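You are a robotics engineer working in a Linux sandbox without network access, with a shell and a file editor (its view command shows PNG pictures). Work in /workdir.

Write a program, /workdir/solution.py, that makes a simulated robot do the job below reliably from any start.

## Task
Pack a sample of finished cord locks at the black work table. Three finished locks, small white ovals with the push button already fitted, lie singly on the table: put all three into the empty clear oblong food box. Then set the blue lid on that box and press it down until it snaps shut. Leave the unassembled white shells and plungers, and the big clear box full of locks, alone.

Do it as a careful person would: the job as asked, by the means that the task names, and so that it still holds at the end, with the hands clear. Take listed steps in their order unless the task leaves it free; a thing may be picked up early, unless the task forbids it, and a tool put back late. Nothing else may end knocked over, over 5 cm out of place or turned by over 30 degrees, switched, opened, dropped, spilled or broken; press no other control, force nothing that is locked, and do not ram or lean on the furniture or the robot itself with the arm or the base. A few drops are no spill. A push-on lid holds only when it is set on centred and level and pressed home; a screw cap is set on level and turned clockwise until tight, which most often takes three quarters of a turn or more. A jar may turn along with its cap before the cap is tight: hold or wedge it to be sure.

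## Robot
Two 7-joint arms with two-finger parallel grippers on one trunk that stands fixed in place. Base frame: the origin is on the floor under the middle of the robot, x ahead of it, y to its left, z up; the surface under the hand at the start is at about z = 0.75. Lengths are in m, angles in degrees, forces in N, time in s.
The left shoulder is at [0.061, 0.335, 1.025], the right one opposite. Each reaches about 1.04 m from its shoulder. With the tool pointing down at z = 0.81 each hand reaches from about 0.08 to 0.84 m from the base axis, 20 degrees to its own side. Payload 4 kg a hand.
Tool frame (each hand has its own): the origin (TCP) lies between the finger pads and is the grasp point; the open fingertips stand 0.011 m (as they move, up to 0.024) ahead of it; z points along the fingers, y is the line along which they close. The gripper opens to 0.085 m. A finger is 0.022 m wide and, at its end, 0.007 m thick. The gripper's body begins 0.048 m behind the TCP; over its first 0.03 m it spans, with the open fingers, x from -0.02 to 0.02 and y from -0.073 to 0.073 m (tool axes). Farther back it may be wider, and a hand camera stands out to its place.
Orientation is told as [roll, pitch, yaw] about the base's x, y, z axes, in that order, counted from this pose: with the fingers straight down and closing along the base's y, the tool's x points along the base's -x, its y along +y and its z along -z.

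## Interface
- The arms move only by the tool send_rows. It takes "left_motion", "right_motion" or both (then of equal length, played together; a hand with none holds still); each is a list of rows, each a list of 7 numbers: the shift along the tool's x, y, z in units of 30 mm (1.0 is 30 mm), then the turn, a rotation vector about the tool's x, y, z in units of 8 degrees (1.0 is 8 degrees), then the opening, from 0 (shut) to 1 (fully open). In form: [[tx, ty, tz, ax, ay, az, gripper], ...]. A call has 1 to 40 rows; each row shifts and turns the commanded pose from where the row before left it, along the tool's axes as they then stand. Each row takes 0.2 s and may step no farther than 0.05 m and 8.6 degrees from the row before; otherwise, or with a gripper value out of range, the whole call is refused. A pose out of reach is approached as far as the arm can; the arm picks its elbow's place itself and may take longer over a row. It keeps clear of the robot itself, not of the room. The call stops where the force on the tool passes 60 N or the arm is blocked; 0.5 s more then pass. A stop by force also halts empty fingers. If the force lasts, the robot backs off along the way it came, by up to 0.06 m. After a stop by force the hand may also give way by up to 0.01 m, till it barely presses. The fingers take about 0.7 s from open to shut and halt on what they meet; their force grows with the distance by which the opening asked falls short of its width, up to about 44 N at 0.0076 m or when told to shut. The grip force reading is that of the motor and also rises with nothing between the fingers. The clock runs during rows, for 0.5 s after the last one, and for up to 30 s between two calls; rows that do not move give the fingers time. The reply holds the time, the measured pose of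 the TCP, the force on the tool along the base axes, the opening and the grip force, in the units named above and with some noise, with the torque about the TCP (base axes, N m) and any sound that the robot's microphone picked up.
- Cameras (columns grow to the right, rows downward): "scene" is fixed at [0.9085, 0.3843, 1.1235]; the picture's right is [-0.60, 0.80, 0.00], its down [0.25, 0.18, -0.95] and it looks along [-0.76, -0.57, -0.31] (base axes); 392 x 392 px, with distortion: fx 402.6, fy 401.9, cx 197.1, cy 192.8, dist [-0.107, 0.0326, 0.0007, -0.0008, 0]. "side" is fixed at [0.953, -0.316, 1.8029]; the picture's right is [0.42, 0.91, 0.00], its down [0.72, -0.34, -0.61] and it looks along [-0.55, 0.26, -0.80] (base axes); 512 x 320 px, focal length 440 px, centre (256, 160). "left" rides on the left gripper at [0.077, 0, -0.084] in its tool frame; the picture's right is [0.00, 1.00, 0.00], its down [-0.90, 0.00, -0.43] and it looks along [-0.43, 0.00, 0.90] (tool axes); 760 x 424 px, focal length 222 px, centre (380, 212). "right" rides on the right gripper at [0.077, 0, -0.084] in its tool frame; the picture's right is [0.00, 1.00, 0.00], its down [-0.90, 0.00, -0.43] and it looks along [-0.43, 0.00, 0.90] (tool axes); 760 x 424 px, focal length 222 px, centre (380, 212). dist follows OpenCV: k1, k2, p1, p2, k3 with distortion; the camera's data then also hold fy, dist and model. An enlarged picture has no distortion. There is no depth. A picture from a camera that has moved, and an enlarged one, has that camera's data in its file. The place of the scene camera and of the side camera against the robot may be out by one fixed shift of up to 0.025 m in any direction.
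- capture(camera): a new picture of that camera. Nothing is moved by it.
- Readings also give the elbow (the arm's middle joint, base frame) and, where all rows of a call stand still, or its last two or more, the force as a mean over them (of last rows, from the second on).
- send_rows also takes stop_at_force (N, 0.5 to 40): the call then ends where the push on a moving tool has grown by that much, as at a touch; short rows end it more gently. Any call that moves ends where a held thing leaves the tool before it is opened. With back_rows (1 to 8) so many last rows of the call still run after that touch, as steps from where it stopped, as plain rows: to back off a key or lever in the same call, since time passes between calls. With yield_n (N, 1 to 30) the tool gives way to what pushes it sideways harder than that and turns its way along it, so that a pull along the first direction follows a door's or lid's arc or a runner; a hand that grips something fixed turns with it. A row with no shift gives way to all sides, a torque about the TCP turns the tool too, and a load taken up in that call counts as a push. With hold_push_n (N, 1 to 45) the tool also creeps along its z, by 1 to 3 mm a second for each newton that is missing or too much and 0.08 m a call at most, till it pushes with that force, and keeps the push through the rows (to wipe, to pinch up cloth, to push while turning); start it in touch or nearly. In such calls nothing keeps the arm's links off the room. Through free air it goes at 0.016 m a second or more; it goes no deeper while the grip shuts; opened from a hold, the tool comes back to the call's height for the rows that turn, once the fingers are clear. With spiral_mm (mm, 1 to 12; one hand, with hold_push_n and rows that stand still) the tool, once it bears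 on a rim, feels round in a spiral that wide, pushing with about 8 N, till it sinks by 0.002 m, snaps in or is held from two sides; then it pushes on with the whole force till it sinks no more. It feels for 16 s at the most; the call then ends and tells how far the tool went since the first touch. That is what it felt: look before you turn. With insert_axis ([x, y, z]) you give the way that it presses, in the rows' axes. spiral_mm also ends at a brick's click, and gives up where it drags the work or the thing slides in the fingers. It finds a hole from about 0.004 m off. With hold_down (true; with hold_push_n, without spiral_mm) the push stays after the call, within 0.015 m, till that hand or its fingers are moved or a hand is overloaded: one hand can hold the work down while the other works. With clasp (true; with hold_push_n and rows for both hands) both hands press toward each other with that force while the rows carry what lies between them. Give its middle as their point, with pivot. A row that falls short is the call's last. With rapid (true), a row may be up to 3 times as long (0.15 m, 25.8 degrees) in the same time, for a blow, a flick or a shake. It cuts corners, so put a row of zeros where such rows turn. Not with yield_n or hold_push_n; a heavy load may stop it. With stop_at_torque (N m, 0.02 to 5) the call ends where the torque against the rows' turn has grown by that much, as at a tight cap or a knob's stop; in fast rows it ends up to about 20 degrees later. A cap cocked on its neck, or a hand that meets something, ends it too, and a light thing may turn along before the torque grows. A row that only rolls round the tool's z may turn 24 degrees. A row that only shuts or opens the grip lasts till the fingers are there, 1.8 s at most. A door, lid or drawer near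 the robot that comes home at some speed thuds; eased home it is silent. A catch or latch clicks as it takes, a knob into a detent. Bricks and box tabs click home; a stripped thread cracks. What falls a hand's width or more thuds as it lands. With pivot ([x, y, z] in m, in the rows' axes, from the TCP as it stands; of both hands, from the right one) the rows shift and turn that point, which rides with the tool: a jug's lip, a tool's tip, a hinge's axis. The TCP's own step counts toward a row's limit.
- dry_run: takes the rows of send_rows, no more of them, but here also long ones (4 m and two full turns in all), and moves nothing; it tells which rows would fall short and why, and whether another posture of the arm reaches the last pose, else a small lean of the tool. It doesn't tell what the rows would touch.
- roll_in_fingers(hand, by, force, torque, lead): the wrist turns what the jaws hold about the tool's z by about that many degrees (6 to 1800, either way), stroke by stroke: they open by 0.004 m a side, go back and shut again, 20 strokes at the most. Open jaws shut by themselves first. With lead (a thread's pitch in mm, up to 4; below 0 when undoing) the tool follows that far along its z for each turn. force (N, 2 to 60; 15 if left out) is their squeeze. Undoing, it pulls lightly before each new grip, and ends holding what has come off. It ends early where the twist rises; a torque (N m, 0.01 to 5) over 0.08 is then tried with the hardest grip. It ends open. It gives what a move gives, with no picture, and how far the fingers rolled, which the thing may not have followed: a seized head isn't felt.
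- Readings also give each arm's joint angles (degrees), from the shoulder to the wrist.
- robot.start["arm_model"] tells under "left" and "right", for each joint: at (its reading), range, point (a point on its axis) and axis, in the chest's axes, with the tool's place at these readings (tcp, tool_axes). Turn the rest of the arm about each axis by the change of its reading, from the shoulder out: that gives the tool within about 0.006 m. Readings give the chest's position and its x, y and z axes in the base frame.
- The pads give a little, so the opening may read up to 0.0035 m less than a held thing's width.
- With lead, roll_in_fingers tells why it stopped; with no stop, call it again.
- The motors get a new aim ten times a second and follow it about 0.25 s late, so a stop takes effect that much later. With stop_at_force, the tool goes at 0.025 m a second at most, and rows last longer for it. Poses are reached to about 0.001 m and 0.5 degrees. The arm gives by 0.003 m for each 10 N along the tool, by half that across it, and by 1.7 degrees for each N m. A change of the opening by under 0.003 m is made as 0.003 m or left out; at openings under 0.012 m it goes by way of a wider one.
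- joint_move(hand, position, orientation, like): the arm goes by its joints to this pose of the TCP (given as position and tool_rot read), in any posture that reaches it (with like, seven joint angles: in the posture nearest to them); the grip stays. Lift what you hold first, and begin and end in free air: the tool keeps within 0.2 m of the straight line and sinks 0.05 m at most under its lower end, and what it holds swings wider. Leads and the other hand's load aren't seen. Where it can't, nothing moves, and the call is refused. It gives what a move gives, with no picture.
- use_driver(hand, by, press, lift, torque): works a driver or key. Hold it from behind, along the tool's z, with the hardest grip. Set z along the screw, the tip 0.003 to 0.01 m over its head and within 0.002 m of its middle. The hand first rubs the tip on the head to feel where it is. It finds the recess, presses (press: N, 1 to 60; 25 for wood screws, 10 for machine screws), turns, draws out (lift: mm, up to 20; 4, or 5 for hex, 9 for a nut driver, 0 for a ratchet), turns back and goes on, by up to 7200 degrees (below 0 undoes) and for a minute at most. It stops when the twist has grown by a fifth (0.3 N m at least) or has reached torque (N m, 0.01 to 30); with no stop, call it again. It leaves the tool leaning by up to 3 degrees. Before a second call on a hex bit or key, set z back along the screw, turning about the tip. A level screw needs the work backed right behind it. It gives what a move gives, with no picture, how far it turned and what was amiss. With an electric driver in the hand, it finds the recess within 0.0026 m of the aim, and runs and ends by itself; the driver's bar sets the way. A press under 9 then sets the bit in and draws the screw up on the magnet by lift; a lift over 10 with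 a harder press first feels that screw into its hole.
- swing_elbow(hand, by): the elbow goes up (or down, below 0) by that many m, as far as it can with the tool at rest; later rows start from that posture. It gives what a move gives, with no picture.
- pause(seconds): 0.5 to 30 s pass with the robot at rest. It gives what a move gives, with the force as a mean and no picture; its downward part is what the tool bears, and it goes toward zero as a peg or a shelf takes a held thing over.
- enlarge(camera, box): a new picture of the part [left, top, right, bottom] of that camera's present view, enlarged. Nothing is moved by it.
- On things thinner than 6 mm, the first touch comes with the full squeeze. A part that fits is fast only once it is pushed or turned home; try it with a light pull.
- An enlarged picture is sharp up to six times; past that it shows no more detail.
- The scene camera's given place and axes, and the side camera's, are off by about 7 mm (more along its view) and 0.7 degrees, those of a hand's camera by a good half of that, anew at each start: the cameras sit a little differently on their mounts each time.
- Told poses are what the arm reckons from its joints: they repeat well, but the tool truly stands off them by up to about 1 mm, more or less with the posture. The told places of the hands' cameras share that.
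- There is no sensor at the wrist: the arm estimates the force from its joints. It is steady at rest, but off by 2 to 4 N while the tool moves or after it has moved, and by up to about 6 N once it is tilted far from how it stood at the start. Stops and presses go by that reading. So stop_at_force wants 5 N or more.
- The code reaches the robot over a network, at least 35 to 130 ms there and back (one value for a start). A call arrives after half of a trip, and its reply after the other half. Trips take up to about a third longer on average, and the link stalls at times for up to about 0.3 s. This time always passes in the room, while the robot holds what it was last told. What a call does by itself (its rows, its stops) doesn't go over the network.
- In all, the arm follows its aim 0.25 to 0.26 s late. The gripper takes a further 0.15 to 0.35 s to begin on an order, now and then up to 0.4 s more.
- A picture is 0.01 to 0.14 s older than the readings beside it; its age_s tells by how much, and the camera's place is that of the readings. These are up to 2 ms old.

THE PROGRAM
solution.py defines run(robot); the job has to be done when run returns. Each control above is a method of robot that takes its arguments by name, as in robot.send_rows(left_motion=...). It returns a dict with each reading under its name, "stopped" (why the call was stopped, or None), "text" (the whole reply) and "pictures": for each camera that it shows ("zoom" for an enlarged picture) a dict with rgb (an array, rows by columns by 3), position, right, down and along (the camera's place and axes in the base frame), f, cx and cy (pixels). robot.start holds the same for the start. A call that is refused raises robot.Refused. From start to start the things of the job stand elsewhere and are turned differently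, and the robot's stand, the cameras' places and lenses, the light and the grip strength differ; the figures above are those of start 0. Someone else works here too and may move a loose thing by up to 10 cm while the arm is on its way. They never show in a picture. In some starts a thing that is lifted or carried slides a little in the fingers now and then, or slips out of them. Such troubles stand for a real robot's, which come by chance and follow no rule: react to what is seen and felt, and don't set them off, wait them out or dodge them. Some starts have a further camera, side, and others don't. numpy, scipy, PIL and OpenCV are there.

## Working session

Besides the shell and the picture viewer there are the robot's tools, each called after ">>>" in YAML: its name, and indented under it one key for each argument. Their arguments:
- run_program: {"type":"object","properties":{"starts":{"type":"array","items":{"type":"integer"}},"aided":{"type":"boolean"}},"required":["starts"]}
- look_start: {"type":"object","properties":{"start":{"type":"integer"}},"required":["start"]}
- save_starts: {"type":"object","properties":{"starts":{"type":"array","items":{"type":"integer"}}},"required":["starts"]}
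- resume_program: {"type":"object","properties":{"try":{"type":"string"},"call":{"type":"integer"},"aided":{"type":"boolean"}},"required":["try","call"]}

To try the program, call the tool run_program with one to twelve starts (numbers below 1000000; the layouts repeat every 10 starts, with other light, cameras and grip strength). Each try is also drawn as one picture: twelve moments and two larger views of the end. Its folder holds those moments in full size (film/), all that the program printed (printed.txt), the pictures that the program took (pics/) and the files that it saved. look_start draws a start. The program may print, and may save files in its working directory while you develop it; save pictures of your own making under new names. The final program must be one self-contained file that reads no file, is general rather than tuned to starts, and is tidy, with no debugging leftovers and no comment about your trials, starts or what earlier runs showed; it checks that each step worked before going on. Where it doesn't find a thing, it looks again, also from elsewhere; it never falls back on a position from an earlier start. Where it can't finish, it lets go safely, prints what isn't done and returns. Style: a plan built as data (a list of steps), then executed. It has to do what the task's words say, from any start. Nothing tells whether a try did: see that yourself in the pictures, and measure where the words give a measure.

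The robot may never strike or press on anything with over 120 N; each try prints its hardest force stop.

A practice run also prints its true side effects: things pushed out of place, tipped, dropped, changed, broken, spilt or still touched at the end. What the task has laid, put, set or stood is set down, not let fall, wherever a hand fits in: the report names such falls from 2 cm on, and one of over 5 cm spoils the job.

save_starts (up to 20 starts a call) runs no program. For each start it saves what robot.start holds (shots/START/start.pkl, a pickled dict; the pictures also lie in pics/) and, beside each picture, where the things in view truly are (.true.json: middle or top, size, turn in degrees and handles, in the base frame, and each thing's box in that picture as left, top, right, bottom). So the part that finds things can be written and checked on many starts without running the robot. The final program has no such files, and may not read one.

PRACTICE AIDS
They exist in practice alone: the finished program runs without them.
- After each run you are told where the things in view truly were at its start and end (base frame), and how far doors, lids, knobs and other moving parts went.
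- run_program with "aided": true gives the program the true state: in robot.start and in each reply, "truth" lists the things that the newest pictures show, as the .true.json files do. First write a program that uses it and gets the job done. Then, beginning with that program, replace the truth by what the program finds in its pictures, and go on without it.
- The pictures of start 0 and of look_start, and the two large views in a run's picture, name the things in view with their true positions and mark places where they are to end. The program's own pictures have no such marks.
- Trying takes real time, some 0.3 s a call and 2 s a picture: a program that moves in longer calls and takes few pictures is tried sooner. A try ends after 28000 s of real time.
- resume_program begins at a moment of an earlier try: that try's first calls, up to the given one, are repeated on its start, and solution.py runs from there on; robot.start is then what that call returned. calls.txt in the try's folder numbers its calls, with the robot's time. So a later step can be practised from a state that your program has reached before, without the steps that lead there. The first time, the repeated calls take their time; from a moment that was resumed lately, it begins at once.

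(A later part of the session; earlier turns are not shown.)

```bash
cd /workdir && sed -n 420,900p dev/sol.py
```

```text
# ---------------------------------------------------------------- a hand

class Hand:
    def __init__(self, robot, name, side):
        self.robot, self.name, self.side = robot, name, side
        self.reading = robot.start
        self.yaw = yaw_of(self.pose.axes @ DOWN)    # counted on through whole turns
        self.opening = FULL_OPENING
        self.mount = ORIGIN
        self.calibrated = False
        self.held_width = None                      # least width while it holds something
        self.sounds = []
        self.plain = View(robot.start["pictures"][name], ORIGIN, FULL_OPENING)
        self.eye = self.pose.inverse() @ self.plain.told

    @property
    def pose(self):
        angles = self.reading[self.name + "_tool_rot"]
        return Pose(np.array(self.reading[self.name + "_position"]),
                    Rotation.from_euler("xyz", angles, degrees=True).as_matrix() @ DOWN)

    @property
    def width(self):
        return self.reading[self.name + "_gripper_width"]

    def stretch(self, place):
        return apart(place, SHOULDER * [1, self.side])

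    def easy_yaw(self, yaw, middle=80):
        """Of yaw and its opposite, the one that leaves the wrist more room."""
        return self.side * middle + wrap(yaw - self.side * middle, 180)

    def unwound(self, axes):
        """The yaw of these tool axes that the wrist reaches with the least turning."""
        yaw = self.yaw + wrap(yaw_of(axes @ DOWN) - self.yaw)
        return yaw + 360 * self.side * (int(self.side * yaw < -45) - int(self.side * yaw > 325))

    def line(self, start, goal, step, about=np.zeros(3)):
        """Poses, one a row, that take the tool point `about` straight from start to goal."""
        yaws = np.array([self.yaw + wrap(yaw_of(start.axes @ DOWN) - self.yaw), self.unwound(goal.axes)])
        ends = np.array([[*pose.carry(about), *turn_vector(pose.axes @ DOWN @ turn(z=-yaw)), yaw]
                         for pose, yaw in zip((start, goal), yaws)])
        change = ends[1] - ends[0]
        rows = int(max(np.linalg.norm(change[:3]) / step, np.linalg.norm(change[3:]) / 7.5)) + 1
        return [Pose(v[:3], turn(*v[3:6]) @ turn(z=v[6]) @ DOWN).moved(*-about)
                for v in np.linspace(*ends, rows + 1)[1:]]

    def follow(self, poses, rest=2, **options):
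        """Run through the poses and rest; False if the call was stopped."""
        poses = [self.pose, *poses]
        steps = [a.inverse() @ b for a, b in zip(poses, poses[1:])] + [ORIGIN] * rest
        rows = [[*(s.place / 0.03), *(turn_vector(s.axes) / 8), self.opening / FULL_OPENING] for s in steps]
        yaws = self.yaw + np.cumsum([wrap(yaw_of(b.axes @ a.axes.T)) for a, b in zip(poses[:1] + poses, poses)])
        for first in range(0, len(rows), 40):
            motion = {self.name + "_motion": np.array(rows[first:first + 40]).tolist()}
            self.reading = self.robot.send_rows(**motion, **options)
            self.sounds += [line for line in self.reading["text"].splitlines() if line.startswith("heard")]
            if self.reading["stopped"]:
                break
        now = self.pose
        nearest = np.argmin([np.linalg.norm(p.place - now.place) + 0.1 * np.linalg.norm(p.axes - now.axes)
                             for p in poses])
        self.yaw = yaws[nearest] + wrap(yaw_of(now.axes @ DOWN) - yaws[nearest])
        if self.held_width and self.width < self.held_width:
            self.held_width = None
            raise Setback("it slipped out of the fingers")
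        return not self.reading["stopped"]

    def move(self, goal, step=0.04, about=np.zeros(3)):
        """Go through free air; False if the goal is out of reach."""
        expect(self.follow(self.line(self.pose, goal, step, about)), "the arm was stopped on its way")
        return self.pose.near(goal, 0.004, 2)

    def reach(self, goal, **options):
        expect(self.move(goal, **options), "the place is out of the arm's reach")

    def feel_to(self, goal):
        """Go slowly, and slower at the end, till the goal or a touch; returns the way left."""
        way = goal.place - self.pose.place
        last = Pose(goal.place - way * min(1, 0.014 / (np.linalg.norm(way) + 1e-9)), goal.axes)
        self.follow(self.line(self.pose, last, 0.005) + self.line(last, goal, 0.002), stop_at_force=TOUCH)
        return np.linalg.norm(goal.place - self.pose.place)

    def rise_to(self, height):
        if self.pose.place[2] < height - 0.005:
            self.move(self.pose.at_height(height), step=0.025)

    def grip(self, opening):
        self.held_width, self.opening = None, opening
        self.follow([], rest=3)

    def aim(self, target, yaw, height, aside=0.0, roll=0.0):
        """Put the camera over the target, with the fingers out of the way."""
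        camera = pointing_down(target, yaw).moved(0.025, aside, -height).turned(x=roll)
        self.move(camera.moved(*-self.eye.place))

    def look(self, target=None, radius=None):
        """A new picture; with a target, enlarged to show that much of its surroundings."""
        if target is not None:
            ring = [target + turn(z=angle) @ [radius, 0, 0] for angle in range(0, 360, 30)]
            pixels = self.plain.pixels(ring, self.pose @ self.eye @ self.mount)
            corners = np.clip([pixels.min(0), pixels.max(0)], 0, self.plain.size).astype(int)
            if np.all(corners[1] - corners[0] > 30):
                reply = self.robot.enlarge(camera=self.name, box=corners.ravel().tolist())
                return View(reply["pictures"]["zoom"], self.mount, self.width)
        return View(self.robot.capture(camera=self.name)["pictures"][self.name], self.mount, self.width)


# ---------------------------------------------------------------- the job

def lid_grasp(side):
    """The tool's pose in the lid's frame when it pinches the ridge opposite the given side."""
    return pointing_down([0, -side * LID_RIDGE, LID_RECESS + FINGERTIP], 180)


def hook_pose(side, along, across, depth, roll, pitch):
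    """The lid's pose in the box's frame at a stage of HOOK."""
    corner = MM * np.array([81 + along, side * (45 + across), -depth])
    return Pose(corner, turn(-side * roll, pitch)).moved(-0.0815, -side * 0.0455)


class Job:
    def __init__(self, robot):
        self.hands = [Hand(robot, "right", -1), Hand(robot, "left", 1)]
        self.hand = None            # the one at work; the other is parked
        self.box = None
        self.lid = None
        self.lid_home = None        # where the lid last lay on the table
        self.last_lock = None       # where a lock was when it got away
        self.packed = []            # places of the locks in the box's frame
        self.leads = []             # where further locks may lie
        self.dismissed = []         # leads that turned out to be something else
        self.taken_from = None      # the tool's pose when it took what it holds

    @property
    def table(self):
        return self.box.place[2] - BOX_HEIGHT if self.box else ROUGH_TABLE

    @property
    def travel_height(self):
        return self.table + BOX_HEIGHT + FINGERTIP + 0.035

    # ------------------------------------------------------------ hands

    def park(self, hand):
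        hand.rise_to(self.travel_height)
        hand.move(pointing_down([0.33, 0.42 * hand.side, self.table + 0.3], 45 * hand.side))

    def use(self, hand):
        if hand is not self.hand:
            self.park(self.hands[hand is self.hands[0]])
            self.hand = hand
        hand.rise_to(self.travel_height)
        return hand

    def hand_for(self, *places):
        """A hand that reaches all these places well, with its camera calibrated."""
        def effort(hand):
            stretch = max(hand.stretch(place) for place in places)
            return stretch - 0.13 * (hand is self.hand and stretch < REACH - 0.1)

        hand = self.use(min(self.hands, key=effort))
        if not hand.calibrated:
            self.calibrate(hand)
        return hand

    def let_go(self):
        """Put back whatever is still held, and get the hand up."""
        hand = self.hand
        try:
            if hand and hand.held_width:
                hand.rise_to(self.travel_height)
                hand.move(self.taken_from.at_height(hand.pose.place[2]), step=0.025)
                hand.feel_to(self.taken_from.at_height(self.table + FINGERTIP - 0.002))
            if hand:
                hand.grip(min(hand.width + 0.012, FULL_OPENING))
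                hand.rise_to(self.travel_height)
        except Setback as setback:
            print(f"While letting go: {setback}.")

    def clear(self):
        for hand in self.hands:
            try:
                self.park(hand)
            except Setback as setback:
                print(f"The {hand.name} hand is not parked: {setback}.")

    # ------------------------------------------------------------ looking

    def scout(self, last_seen=None):
        """Views from one place after another, first from over where a thing was last seen."""
        hands = sorted(self.hands, key=lambda hand: hand is not self.hand)
        spots = [(hand, x, hand.side * y, yaw) for hand in hands for x, y, yaw in LOOKOUTS]
        if last_seen is not None:
            hand = next((h for h in hands if h.stretch(last_seen) < REACH - 0.1), hands[1])
            spots = [(hand, *last_seen[:2], yaw) for yaw in (30, 120, 210)] + spots
        for hand, x, y, yaw in spots:
            self.use(hand).opening = FULL_OPENING
            hand.aim([x, y, self.table], hand.side * yaw, 0.34)
            yield hand.look(), np.array([x + 0.1, y, self.table])

    def find_box(self):
        for view, middle in self.scout(self.box.place if self.box else None):
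            box = spot_box(view, middle + BOX_HEIGHT * UP, (0.3, 0.4), 2 if self.hand.calibrated else 12)
            if box:
                self.box = box.at_height(self.table + BOX_HEIGHT)
                return
        raise Setback("the box is nowhere to be seen")

    def calibrate(self, hand):
        """Look at the box with the hand turned and leant in various ways."""
        traces, hand.opening = [], FULL_OPENING
        for yaw, height, roll in ((190, 0.25, 0), (100, 0.2, 22), (100, 0.2, -22), (20, 0.25, 0)):
            hand.aim(self.box.place, hand.side * yaw, height, roll=roll)
            view = hand.look(self.box.place, 0.11)
            seen = spot_box(view, self.box.place, 0.03, 12)
            expect(seen, "the box is not where it was")
            traces.append(trace(BOX, view, seen.facing(self.box.yaw), 1.5))
        mount, box, agreement = fit_mount(traces, self.box)
        expect(agreement > 0.6, "the views of the box do not agree")
        hand.mount, hand.calibrated, self.box = mount, True, box

    def watch_box(self, approach):
        """Make an approach that depends on the box's pose, till the box is seen to be there."""
        hand = self.hand
        for _ in range(4):
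            approach()
            view = hand.look(self.box.place, 0.1)
            box, agreement = fit_box(view, self.box, 0.3)
            if agreement < 0.7:
                box = spot_box(hand.look(), self.box.place, 0.13, 0.3)
            if not box:
                hand.rise_to(self.travel_height + 0.15)
                box = spot_box(hand.look(), self.box.place, 0.15, 0.3)
            expect(box, "the box is not where it was")
            before, self.box = self.box, box.facing(self.box.yaw)
            if agreement >= 0.7 and self.box.near(before, 0.008, 5):
                return view
        raise Setback("the box does not show clearly")

    # ------------------------------------------------------------ the locks

    def look_into_box(self, yaw):
        hand = self.use(self.hand)
        if not hand.calibrated:
            self.calibrate(hand)
        view = self.watch_box(lambda: hand.aim(self.box.place, yaw, 0.2))
        floor = self.box.moved(z=LOCK_MIDDLE - BOX_DEPTH).place
        locks = spot_locks(view, floor, 0.07, 0.6 * MM, 0.7, 1.0)
        self.packed = [self.box.local(lock.place) for lock in locks if BOX.gap(self.box, lock.place) < -0.012]

    def box_holds(self, number):
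        """Whether that many locks show in the box; glare may hide one from one side."""
        first = self.hand.easy_yaw(self.hand.yaw, 110)
        for yaw in (first, self.hand.easy_yaw(first + 90, 110)):
            try:
                self.look_into_box(yaw)
            except Setback:
                self.find_box()
                self.look_into_box(yaw)
            if len(self.packed) >= number:
                return True
        return False

    def follow_leads(self):
        """Look closely at each lead till one is a finished lock; returns it and that view."""
        while self.leads:
            self.leads.sort(key=lambda lead: lead[1] * self.hand.side < 0)
            lead = self.leads.pop(0)
            hand = self.hand_for(lead, self.box.place)
            hand.aim(lead, hand.side * 25, 0.21)
            view = hand.look(lead, 0.06)
            locks = spot_locks(view, lead, 0.025, 0.5 * MM, 0.75, 1.1)
            if locks:
                return locks[0], view
            self.dismissed.append(lead)
        return None

    def find_lock(self):
        found = self.follow_leads()
        if found:
            return found
        for view, middle in self.scout(self.last_lock):
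            locks = spot_locks(view, middle + LOCK_MIDDLE * UP, (0.35, 0.45), 1.5 * MM, 0.75, 1.3)
            self.leads = [place for place, _ in locks
                          if BOX.gap(self.box, place) > -0.008
                          and min(hand.stretch(place) for hand in self.hands) < REACH
                          and all(apart(place, other) > 0.012 for other in self.dismissed)]
            del self.leads[LOCKS - len(self.packed):]
            found = self.follow_leads()
            if found:
                return found
        self.dismissed = []
        raise Setback("no further finished lock is to be seen")

    def lock_grasp(self, lock, view):
        """A grasp with bare table under the fingers, and where to come down clear of the box."""
        def lightness(points):
            return sample(view.rgb, view.pixels(points)[None]).max(-1)

        def grid(xs, ys, z):
            return np.array([[x, s * y, z] for x in xs for y in ys for s in (1, -1)])

        def cost(choice):
            twist, shift = choice
            entry = grasp(twist).moved(x=shift)
            clutter = np.mean(lightness(entry.carry(tips)) > 1.6 * bare_table)
            overlap = max(0.0, 0.003 - BOX.gap(self.box, entry.carry(knuckles)).min())
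            return overlap / 0.002 + 10 * clutter + abs(shift) / 0.03 + abs(twist) / 90

        def grasp(twist):
            place = [*lock.place[:2], self.table + FINGERTIP + 0.0004]
            return pointing_down(place, self.hand.easy_yaw(lock.yaw + twist))

        tips = grid(np.linspace(-0.012, 0.012, 7), (0.018, 0.022, 0.026), 0.02)
        knuckles = grid((-0.015, 0.015), np.linspace(0, 0.058, 5), 0)
        bare_table = np.percentile(lightness([lock.turned(z=a).carry([0.022, 0, 0]) for a in range(0, 360, 10)]), 30)
        twist, shift = min(product((0, 20, -20, 90), np.arange(-6, 7) * 0.004), key=cost)
        return grasp(twist).moved(x=np.clip(shift, -0.003, 0.003)), grasp(twist).moved(x=shift)

    def pick_lock(self):
        lock, view = self.find_lock()
        hand, self.last_lock = self.hand, lock.place
        grasp, entry = self.lock_grasp(lock, view)
        hand.opening = 0.037
        hand.reach(entry.at_height(self.travel_height))
        short = hand.feel_to(entry)
        expect(short < 0.03, "something is in the way of the fingers")
        if short > 0.002:
            hand.move(hand.pose.moved(z=-0.002))
        if apart(entry.place, grasp.place) > MM:
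            hand.feel_to(grasp.at_height(hand.pose.place[2]))
        hand.grip(0.012)
        expect(0.016 < hand.width < 0.028, "the fingers missed the lock")
        hand.held_width, self.taken_from = 0.015, hand.pose
        hand.move(entry.at_height(self.travel_height), step=0.02)

    def place_lock(self):
        hand = self.hand
        slot = max(SLOTS, key=lambda s: min((apart(s, other) for other in self.packed), default=1))

        def goal():
            """Leaning toward the box's middle keeps the knuckles off the rim."""
            spot = self.box.moved(*slot, -BOX_DEPTH - 0.001).turned(y=-6 * np.sign(slot[0]))
            return spot @ pointing_down(FINGERTIP * UP, hand.easy_yaw(self.box.yaw + 90, 90) - self.box.yaw)

        try:
            self.watch_box(lambda: hand.reach(goal().at_height(self.travel_height)))
        finally:
            self.last_lock = hand.pose.place
        hand.reach(goal().at_height(self.travel_height - 0.02))
        expect(hand.feel_to(goal()) < 0.018, "the lock met something on its way into the box")
        hand.grip(hand.width + 0.008)
        hand.rise_to(self.travel_height)
        self.last_lock = None

    def pack_lock(self):
        self.pick_lock()
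        self.place_lock()

    # ------------------------------------------------------------ the lid

    def measure_lid(self, rough):
        """The lid's full pose from two close views, or None if it is not about there."""
        hand = self.hand_for(rough.place, self.box.place)
        hand.opening = FULL_OPENING
        views, blobs = [], []
        for aside in (0.06, -0.06):
            hand.aim(rough.place, hand.easy_yaw(rough.yaw, 100), 0.23, aside)
            views.append(hand.look(rough.place, 0.125))
            blobs.append(spot_lid(views[-1], rough.place, 0.2))
            if not blobs[-1]:
                return None
        middle = crossing([view.camera.place for view in views], [blob.place for blob in blobs])
        for roll, pitch in ((0, 0), (25, 0), (-25, 0), (0, 20), (0, -20)):
            guess = Pose(middle, blobs[0].axes).turned(roll, pitch).moved(z=-0.009)
            lid, agreement = fit(LID, views, guess, (20, 20, 20, 25, 25, 15), (20, 12, 6, 3, 1.5))
            if agreement > 0.7:
                return lid
        return None

    def find_lid(self):
        lid = self.lid and self.measure_lid(self.lid)
        views = self.scout(self.lid.place if self.lid else None)
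        while not lid:
            view, middle = next(views, (None, None))
            expect(view, "the lid is nowhere to be seen")
            rough = spot_lid(view, middle + 0.017 * UP, (0.35, 0.45))
            lid = rough and self.measure_lid(rough)
        if lid.place[2] < self.table + 0.009:
            expect(lid.tilt > 1.3 or lid.place[2] > self.table + 0.0025, "the lid lies upside down")
            self.lid = lid if lid.axes[2, 0] > 0 else lid.turned(z=180)   # the tab props its end up
            self.lid_home = lid.place
        else:
            self.lid = lid.facing(self.lid.yaw) if self.lid else lid

    def lid_is_seated(self):
        self.find_lid()
        seat = self.box.moved(z=-LID_SEAT).place
        return abs(self.lid.place[2] - seat[2]) < 0.003 and self.lid.tilt < 1.5

    def seat(self):
        """The box's frame, turned so that its x is where the lid's tab is to go."""
        return self.box.facing(self.hand.easy_yaw(self.box.yaw, 100) + 180)

    def lid_side(self):
        """The side of the lid that is to lie away from the fingers."""
        def merit(side):
            if self.lid.place[2] > self.table + 0.04:
                support = -BOX.gap(self.box, self.lid.carry([0, -side * 0.034, 0]))
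            else:
                support = BOX.gap(self.box, self.lid.carry([0, -side * 0.08, 0])) - 0.005
            homeward = self.lid_home is not None and side * self.seat().local(self.lid_home)[1] > 0
            return min(support, 0.004), homeward

        return max((1, -1), key=merit)

    def pick_lid(self, side):
        hand, grasp = self.hand, self.lid @ lid_grasp(side)
        hand.opening = 0.026
        above = grasp.moved(z=-0.03)
        hand.reach(above.at_height(max(self.travel_height, above.place[2])))
        hand.reach(above, step=0.02)
        expect(hand.feel_to(grasp.moved(z=0.004)) < 0.007, "the fingers did not get astride the lid's ridge")
        hand.grip(0.0)
        expect(0.008 < hand.width < 0.015, "the fingers missed the lid's ridge")
        hand.held_width, self.taken_from = 0.006, hand.pose
        lifted = hand.pose.at_height(max(self.table + 0.125, hand.pose.place[2] + 0.03))
        gaps = BOX.gap(self.box, self.lid.carry(LID.rings[0]))
        if self.lid.place[2] < self.table + 0.04 and gaps.min() < 0.012:
            away = (self.lid.carry(LID.rings[0][gaps.argmin()]) - self.box.place) * [1, 1, 0]
            lifted = Pose(lifted.place + 0.035 * away / np.linalg.norm(away), lifted.axes)
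        hand.move(lifted, step=0.012)

    def lid_in_hand(self, side):
        """The held lid's pose in the tool's frame."""
        hand, ridge = self.hand, Pose(np.array([0, -side * LID_RIDGE, LID_RECESS]))
        self.lid, agreement = fit(LID, [hand.look()], hand.pose @ lid_grasp(side).inverse(),
                                  (10, 1, 1, 5, 8, 3), (14, 7, 3, 1.5), ridge)
        expect(agreement > 0.6, "the lid sits badly in the fingers")
        return hand.pose.inverse() @ self.lid

    def hook_lid(self, side):
        """Bring the held lid over the box and hook it on; False if it was stopped by a touch."""
        hand, held = self.hand, self.lid_in_hand(side)

        def bring(lid):
            self.lid = lid
            hand.reach(lid @ held.inverse(), step=0.03, about=held.place)

        self.watch_box(lambda: bring(self.seat().moved(-0.04, side * 0.11, 0.028)))
        stages = np.vstack([np.linspace(a[1:], b[1:], b[0] + 1)[1:] for a, b in zip(HOOK, HOOK[1:])])
        start = self.seat() @ hook_pose(side, *HOOK[0][1:])
        bring(start.moved(z=0.016))
        held = self.lid_in_hand(side)
        bring(start)
        poses = [self.seat() @ hook_pose(side, *stage) @ held.inverse() for stage in stages]
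        return hand.follow(poses, rest=0, stop_at_force=TOUCH)

    def set_lid(self):
        self.find_lid()
        hand, side = self.hand, self.lid_side()
        self.pick_lid(side)
        for _ in range(2):
            if self.hook_lid(side):
                hand.grip(0.026)
                hand.rise_to(self.travel_height + 0.02)
                return
            hand.rise_to(self.travel_height + 0.01)
        raise Setback("the lid caught on the rim")

    def snapped(self):
        return any("snap" in sound for hand in self.hands for sound in hand.sounds)

    def press_lid(self):
        hand = self.hand
        hand.opening = 0.0
        for along, force in ((0, 30), (0.04, 40), (-0.04, 40)):
            top = pointing_down(self.lid.carry([along, 0, LID_RECESS + FINGERTIP]),
                                hand.easy_yaw(self.lid.yaw, 100))
            hand.reach(top.moved(z=-0.02))
```

```bash
cd /workdir && cat dev/trace.py; cat build.sh; cat dev/mont.py; ls runs | tail -20
```

```text
# ======== dev tracing (not part of the final program)
import time as _t, pickle as _pk
np.set_printoptions(precision=4, suppress=True, linewidth=200)
_log = open('trace.txt', 'w'); _print = print
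def print(*a):
    _print(*a, file=_log, flush=True)
    if not str(a[0]).startswith('   ') and not str(a[0]).startswith('Step'): _print(*a)
_TR = {'truth': None, 'views': []}
def _fmt(p):
    if p is None: return 'None'
    v = turn_vector(turn(z=-p.yaw) @ p.axes)
    return '%s yaw %.1f roll %.1f pitch %.1f' % (p.place, p.yaw, v[0], v[1])
def _true(*names):
    return [(o['name'][:8], o['centre'], o.get('yaw'), o.get('tilt')) for o in (_TR['truth'] or []) if o['name'] in names]
class _Robot:
    def __init__(s, r): s._r = r; s.start = r.start; s.Refused = r.Refused
    def send_rows(s, **k):
        r = s._r.send_rows(**k); h = 'left' if 'left_motion' in k else 'right'
        opt = {a: b for a, b in k.items() if not a.endswith('_motion')}
        heard = [l for l in r['text'].splitlines() if l.startswith('heard')]
        if _VERBOSE or r['stopped'] or heard:
            print('    t%.1f %s n%d' % (r['time_s'], h[0], len(k[h + '_motion'])), r[h + '_position'], r[h + '_tool_rot'], 'F', r[h + '_wrist_force'], 'w', r[h + '_gripper_width'], opt or '', (r['stopped'] or '')[:70], heard or '')
        return r
    def capture(s, **k): r = s._r.capture(**k); _TR['truth'] = r.get('truth'); return r
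    def enlarge(s, **k): r = s._r.enlarge(**k); _TR['truth'] = r.get('truth'); return r
_VERBOSE = True
def _wrap(owner, name, after):
    f = getattr(owner, name)
    def g(*a, **k):
        r = f(*a, **k); after(r, *a, **k); return r
    setattr(owner, name, g)
_wrap(Job, 'calibrate', lambda r, j, h: print('   calib', h.name, h.mount.place * 1000, turn_vector(h.mount.axes), 'box', _fmt(j.box), _true('lidded box')))
_wrap(Job, 'watch_box', lambda r, j, a: print('   box', _fmt(j.box), _true('lidded box')))
_wrap(Job, 'look_into_box', lambda r, j, y: print('   packed', np.round(j.packed, 3).tolist(), _true('finished cord lock')))
_wrap(Job, 'lock_grasp', lambda r, j, l, v: print('   lock', _fmt(l), 'grasp yaw %.0f' % yaw_of(r[0].axes @ DOWN), 'entry', r[1].place - l.place, _true('finished cord lock')))
_wrap(Job, 'find_lid', lambda r, j: print('   lid', _fmt(j.lid), _true('lid', 'lidded box')))
_wrap(Job, 'lid_in_hand', lambda r, j, s: print('   held', s, _fmt(lid_grasp(s) @ r), 'world', _fmt(j.lid), _true('lid')))
_wrap(Hand, 'feel_to', lambda r, h, g: print('   felt %.1f mm short' % (r * 1000), 't', h.reading['time_s'], h.pose.place, h.reading[h.name + '_wrist_force']))
_wrap(Hand, 'grip', lambda r, h, o: print('   grip %.3f ->' % o, h.width, h.reading[h.name + '_grip_force'], h.reading[h.name + '_wrist_force']))
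def _keep(r, h, *a, **k):
    _TR['views'].append(dict(rgb=r.rgb.astype(np.uint8), told=tuple(r.told), camera=tuple(r.camera), f=r.f, centre=r.centre, gap=r.finger_gap, tool=tuple(h.pose), hand=h.name, t=h.reading['time_s'], truth=_TR['truth']))
_wrap(Hand, 'look', _keep)
_run = run
def run(robot):
    try: _run(_Robot(robot))
    finally: _pk.dump(_TR['views'], open('views.pkl', 'wb'))
#!/bin/bash
cd /workdir
if [ "$1" = final ]; then cp dev/sol.py solution.py; else cat dev/sol.py dev/trace.py "$@" > solution.py; fi
mkdir -p /tmp/chk && cd /tmp/chk && cp /workdir/solution.py . && python3 -c "import solution" && echo built
import sys, cv2, numpy as np
def mont(files,out,cols=2,scale=1.0):
    ims=[cv2.imread(f) if isinstance(f,str) else f for f in files]
    ims=[cv2.resize(i,None,fx=scale,fy=scale,interpolation=cv2.INTER_AREA if scale<1 else cv2.INTER_CUBIC) for i in ims]
    h=max(i.shape[0] for i in ims); w=max(i.shape[1] for i in ims)
    rows=(len(ims)+cols-1)//cols
    M=np.zeros((rows*h,cols*w,3),np.uint8)
    for k,i in enumerate(ims): M[k//cols*h:k//cols*h+i.shape[0],k%cols*w:k%cols*w+i.shape[1]]=i
    cv2.imwrite(out,M)
if __name__=='__main__':
    mont(sys.argv[4:],sys.argv[1],int(sys.argv[2]),float(sys.argv[3]))
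007_start0
008_start0
009_start0
010_start0
011_start0
012_start0
013_start1
013_start3
013_start6
013_start9
014_start0
015_start1
015_start2
015_start3
015_start4
015_start5
015_start6
015_start7
015_start8
015_start9
```

```bash
cd /workdir && sed -n 895,960p dev/sol.py; for s in 2; do echo == $s; grep -v "^    t" runs/015_start$s/trace.txt | cut -c1-330; done
```

```text
        hand = self.hand
        hand.opening = 0.0
        for along, force in ((0, 30), (0.04, 40), (-0.04, 40)):
            top = pointing_down(self.lid.carry([along, 0, LID_RECESS + FINGERTIP]),
                                hand.easy_yaw(self.lid.yaw, 100))
            hand.reach(top.moved(z=-0.02))
            expect(0.002 < hand.feel_to(top.moved(z=0.008)) < 0.011, "the lid's top is not where it was")
            hand.follow([], rest=12, hold_push_n=force)
            hand.rise_to(self.travel_height + 0.03)
            if self.snapped():
                return

    def lid_is_shut(self):
        return self.lid_is_seated() and self.snapped()


# ---------------------------------------------------------------- the plan

class Step(NamedTuple):
    what: str
    act: Callable
    worked: Callable
    tries: int


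PLAN = [
    Step("find the food box", Job.find_box, partial(Job.box_holds, number=0), 3),
    *[Step(f"put lock {number} of {LOCKS} into the box", Job.pack_lock,
           partial(Job.box_holds, number=number), 7) for number in range(1, LOCKS + 1)],
    Step("set the lid on the box", Job.set_lid, Job.lid_is_seated, 7),
    Step("press the lid shut", Job.press_lid, Job.lid_is_shut, 3),
]


def attempt(robot, job, action):
    try:
        return action(job)
    except (Setback, robot.Refused) as setback:
        print(f"  Setback: {setback}.")
        job.let_go()
        return False


def run(robot):
    job = Job(robot)
    for done, step in enumerate(PLAN):
        print(f"Step: {step.what}.")
        for _ in range(step.tries):
            attempt(robot, job, step.act)
            if attempt(robot, job, step.worked):
                break
        else:
            print("Not done: " + "; ".join(left.what for left in PLAN[done:]) + ".")
            break
    else:
        print("Done: the locks are in the box and its lid has snapped shut.")
    job.clear()
== 2
Step: find the food box.
   calib right [ 0.9372  4.1389 -1.5983] [ 0.0518  0.1914 -0.0625] box [ 0.4977 -0.0002  0.8108] yaw 87.8 roll 0.0 pitch -0.0 [('lidded b', [0.498, -0.001, 0.78], -92.0, 0)]
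   box [0.4975 0.0001 0.8107] yaw 87.8 roll 0.0 pitch -0.0 [('lidded b', [0.498, -0.001, 0.78], -92.0, 0)]
   packed [] [('finished', [0.63, 0.13, 0.754], 90.0, 90), ('finished', [0.49, -0.13, 0.754], 90.0, 90), ('finished', [0.41, -0.11, 0.754], 90.0, 90)]
Step: put lock 1 of 3 into the box.
   lock [ 0.41   -0.1095  0.7537] yaw 0.0 roll 0.0 pitch 0.0 grasp yaw 0 entry [0.    0.    0.021] [('finished', [0.63, 0.13, 0.754], 90.0, 90), ('finished', [0.49, -0.13, 0.754], 90.0, 90), ('finished', [0.41, -0.11, 0.754], 90.0, 90)]
   felt 0.9 mm short t 42.6 [ 0.4097 -0.1103  0.7743] [0.2, -0.8, 2.5]
   grip 0.012 -> 0.024 24.3 [0.2, -0.7, 2.6]
   box [ 0.4977 -0.0001  0.8105] yaw 87.6 roll -0.0 pitch -0.0 [('lidded b', [0.498, -0.001, 0.78], -92.0, 0)]
   felt 2.4 mm short t 53.8 [ 0.5116 -0.0176  0.7793] [-1.0, -0.3, 6.7]
   grip 0.032 -> 0.0328 0.1 [0.3, 0.3, 2.6]
   box [0.4974 0.0011 0.8104] yaw 87.8 roll -0.0 pitch -0.0 [('lidded b', [0.498, 0.0, 0.78], -92.0, 0)]
   packed [[-0.02, -0.015, -0.053]] [('finished', [0.63, 0.13, 0.754], 90.0, 90), ('finished', [0.49, -0.13, 0.754], 90.0, 90), ('finished', [0.512, -0.021, 0.758], 88.0, 90)]
Step: put lock 2 of 3 into the box.
   lock [ 0.4905 -0.1295  0.7537] yaw 0.0 roll 0.0 pitch 0.0 grasp yaw -90 entry [0.     0.     0.0207] [('finished', [0.63, 0.13, 0.754], 90.0, 90), ('finished', [0.49, -0.13, 0.754], 90.0, 90), ('finished', [0.512, -0.021, 0.758], 88.0, 90)]
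   felt 0.2 mm short t 77.8 [ 0.4906 -0.1295  0.7746] [-1.3, -0.9, 3.7]
   grip 0.012 -> 0.0185 19.8 [-0.2, -0.7, 3.5]
   box [0.4973 0.0012 0.8102] yaw 87.8 roll 0.0 pitch -0.0 [('lidded b', [0.498, 0.0, 0.78], -92.0, 0)]
   felt 3.1 mm short t 90.4 [0.4837 0.0182 0.7797] [1.5, -0.1, 3.9]
   grip 0.026 -> 0.0264 0.1 [0.9, -0.1, 3.1]
   box [ 0.4975 -0.0001  0.8104] yaw 88.1 roll 0.0 pitch -0.0 [('lidded b', [0.498, -0.001, 0.78], -92.0, 0)]
   packed [[-0.021, -0.015, -0.053], [0.017, 0.016, -0.053]] [('finished', [0.63, 0.13, 0.754], 90.0, 90), ('finished', [0.483, 0.017, 0.758], 179.0, 90), ('finished', [0.512, -0.022, 0.758], 88.0, 90)]
Step: put lock 3 of 3 into the box.
   calib left [-3.3677 -3.5165  0.4971] [-0.1016 -0.2367 -0.3614] box [ 0.4983 -0.0016  0.8113] yaw 87.9 roll 0.0 pitch -0.0 [('lidded b', [0.498, -0.001, 0.78], -92.0, 0)]
   lock [0.6305 0.1295 0.7537] yaw 0.0 roll 0.0 pitch 0.0 grasp yaw 0 entry [0.     0.     0.0215] [('finished', [0.63, 0.13, 0.754], 90.0, 90), ('finished', [0.483, 0.017, 0.758], 179.0, 90), ('finished', [0.512, -0.022, 0.758], 88.0, 90)]
   felt 1.0 mm short t 132.2 [0.6305 0.1285 0.7752] [0.4, -0.8, -1.2]
   grip 0.012 -> 0.024 24.5 [0.4, -0.8, -1.2]
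   box [ 0.499  -0.0019  0.8112] yaw 87.8 roll 0.0 pitch -0.0 [('lidded b', [0.498, -0.001, 0.78], -92.0, 0)]
   felt 2.3 mm short t 147.6 [0.514  0.0136 0.7799] [-0.3, -0.5, 3.8]
   grip 0.032 -> 0.0317 0.0 [0.6, -0.4, 2.8]
   box [ 0.4984 -0.0049  0.8113] yaw 87.9 roll 0.0 pitch -0.0 [('lidded b', [0.498, -0.004, 0.78], -92.0, 0)]
   packed [[-0.02, -0.015, -0.053], [0.017, -0.015, -0.053], [0.017, 0.016, -0.053]] [('finished', [0.513, 0.013, 0.758], -86.0, 90), ('finished', [0.483, 0.014, 0.758], 179.0, 90), ('finished', [0.512, -0.025, 0.758], 88.0, 90)]
Step: set the lid on the box.
   lid [0.5101 0.2194 0.7561] yaw -89.9 roll -0.0 pitch -3.5 [('lidded b', [0.498, -0.004, 0.78], -92.0, 0), ('lid', [0.51, 0.22, 0.763], 90.0, 3)]
   felt 1.7 mm short t 169.3 [0.4678 0.2219 0.7915] [0.2, 1.2, 2.6]
   grip 0.000 -> 0.0121 24.4 [-0.2, 0.0, 4.4]
   held 1 [-0.0002 -0.      0.0004] yaw 0.0 roll 0.4 pitch 0.1 world [0.5104 0.2195 0.8364] yaw -89.8 roll 0.6 pitch -3.4 [('lid', [0.51, 0.22, 0.845], 90.0, 3)]
  Setback: it slipped out of the fingers.
   grip 0.012 -> 0.0121 0.1 [0.7, -0.1, -0.9]
   lid [0.5729 0.102  0.7644] yaw -66.9 roll 0.4 pitch -9.5 [('lidded b', [0.498, -0.004, 0.78], -92.0, 0), ('lid', [0.572, 0.104, 0.772], 113.0, 10)]
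   lid [0.5727 0.1023 0.7646] yaw -67.0 roll -0.0 pitch -9.6 [('lidded b', [0.498, -0.004, 0.78], -92.0, 0), ('lid', [0.572, 0.104, 0.772], 113.0, 10)]
   felt 2.2 mm short t 190.6 [0.6107 0.1244 0.8002] [1.0, -0.5, 1.8]
   grip 0.000 -> 0.0 19.7 [0.7, -0.4, -0.5]
  Setback: the fingers missed the lid's ridge.
   grip 0.012 -> 0.0121 0.0 [1.3, -0.3, 0.6]
   lid [0.5599 0.0896 0.7649] yaw -53.2 roll -0.2 pitch -9.8 [('lidded b', [0.493, -0.008, 0.78], -91.0, 0), ('lid', [0.559, 0.091, 0.772], 127.0, 10)]
   lid [0.5599 0.0896 0.7647] yaw -53.2 roll 0.0 pitch -9.7 [('lidded b', [0.493, -0.008, 0.78], -91.0, 0), ('lid', [0.559, 0.091, 0.772], 127.0, 10)]
   felt 2.1 mm short t 208.7 [0.5911 0.1199 0.8003] [-0.4, -0.1, 2.4]
   grip 0.000 -> 0.0 19.8 [-0.5, 0.1, 1.0]
  Setback: the fingers missed the lid's ridge.
   grip 0.012 -> 0.0121 0.1 [0.0, -0.9, 1.0]
   lid [0.5561 0.0818 0.7836] yaw -44.5 roll -36.3 pitch -5.2 [('lidded b', [0.492, -0.009, 0.78], -90.0, 0), ('lid', [0.559, 0.086, 0.791], 137.0, 37)]
   lid [0.5564 0.0815 0.7837] yaw -44.5 roll -36.3 pitch -5.2 [('lidded b', [0.492, -0.009, 0.78], -90.0, 0), ('lid', [0.559, 0.086, 0.791], 137.0, 37)]
   felt 2.1 mm short t 227.4 [0.5942 0.1225 0.7874] [0.3, 0.9, 1.3]
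   grip 0.000 -> 0.0121 25.0 [0.5, 0.1, 2.3]
  Setback: it slipped out of the fingers.
   grip 0.012 -> 0.0121 0.1 [0.2, -1.4, -4.5]
   lid [0.5565 0.0953 0.7649] yaw -46.2 roll 0.4 pitch -9.7 [('lidded b', [0.491, -0.01, 0.78], -89.0, 0), ('lid', [0.556, 0.097, 0.772], 134.0, 10)]
   lid [0.5567 0.0951 0.7648] yaw -46.2 roll -0.0 pitch -9.7 [('lidded b', [0.491, -0.01, 0.78], -89.0, 0), ('lid', [0.556, 0.097, 0.772], 134.0, 10)]
   felt 2.1 mm short t 246.6 [0.5842 0.1293 0.8002] [0.2, 0.2, 1.2]
   grip 0.000 -> 0.0 20.6 [0.7, -1.1, 2.5]
  Setback: the fingers missed the lid's ridge.
   grip 0.012 -> 0.0121 0.0 [0.6, -0.3, -1.0]
   lid [0.5529 0.091  0.7647] yaw -47.0 roll -0.2 pitch -9.7 [('lidded b', [0.491, -0.01, 0.78], -89.0, 0), ('lid', [0.552, 0.092, 0.772], 133.0, 10)]
   lid [0.553  0.091  0.7648] yaw -47.0 roll 0.3 pitch -9.7 [('lidded b', [0.491, -0.01, 0.78], -89.0, 0), ('lid', [0.552, 0.092, 0.772], 133.0, 10)]
   felt 2.0 mm short t 264.8 [0.5807 0.1251 0.8003] [-0.1, 0.7, 4.1]
   grip 0.000 -> 0.0 19.8 [-0.6, 0.3, 6.4]
  Setback: the fingers missed the lid's ridge.
   grip 0.012 -> 0.0117 0.2 [0.8, 0.4, 1.9]
   lid [0.5509 0.0879 0.7647] yaw -47.2 roll -0.1 pitch -9.7 [('lidded b', [0.489, -0.012, 0.78], -89.0, 0), ('lid', [0.55, 0.089, 0.772], 133.0, 10)]
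   lid [0.551  0.0877 0.7645] yaw -47.3 roll -0.2 pitch -9.7 [('lidded b', [0.489, -0.012, 0.78], -89.0, 0), ('lid', [0.55, 0.089, 0.772], 133.0, 10)]
   felt 2.3 mm short t 283.8 [0.5789 0.1203 0.8001] [0.6, 0.3, 2.5]
   grip 0.000 -> 0.0 15.5 [0.8, 0.5, -0.1]
  Setback: the fingers missed the lid's ridge.
   grip 0.012 -> 0.0121 0.1 [1.4, 0.1, 0.9]
   lid [0.5499 0.0858 0.7644] yaw -47.4 roll 0.0 pitch -9.6 [('lidded b', [0.487, -0.014, 0.78], -89.0, 0), ('lid', [0.549, 0.087, 0.772], 132.0, 10)]
Not done: set the lid on the box; press the lid shut.
```

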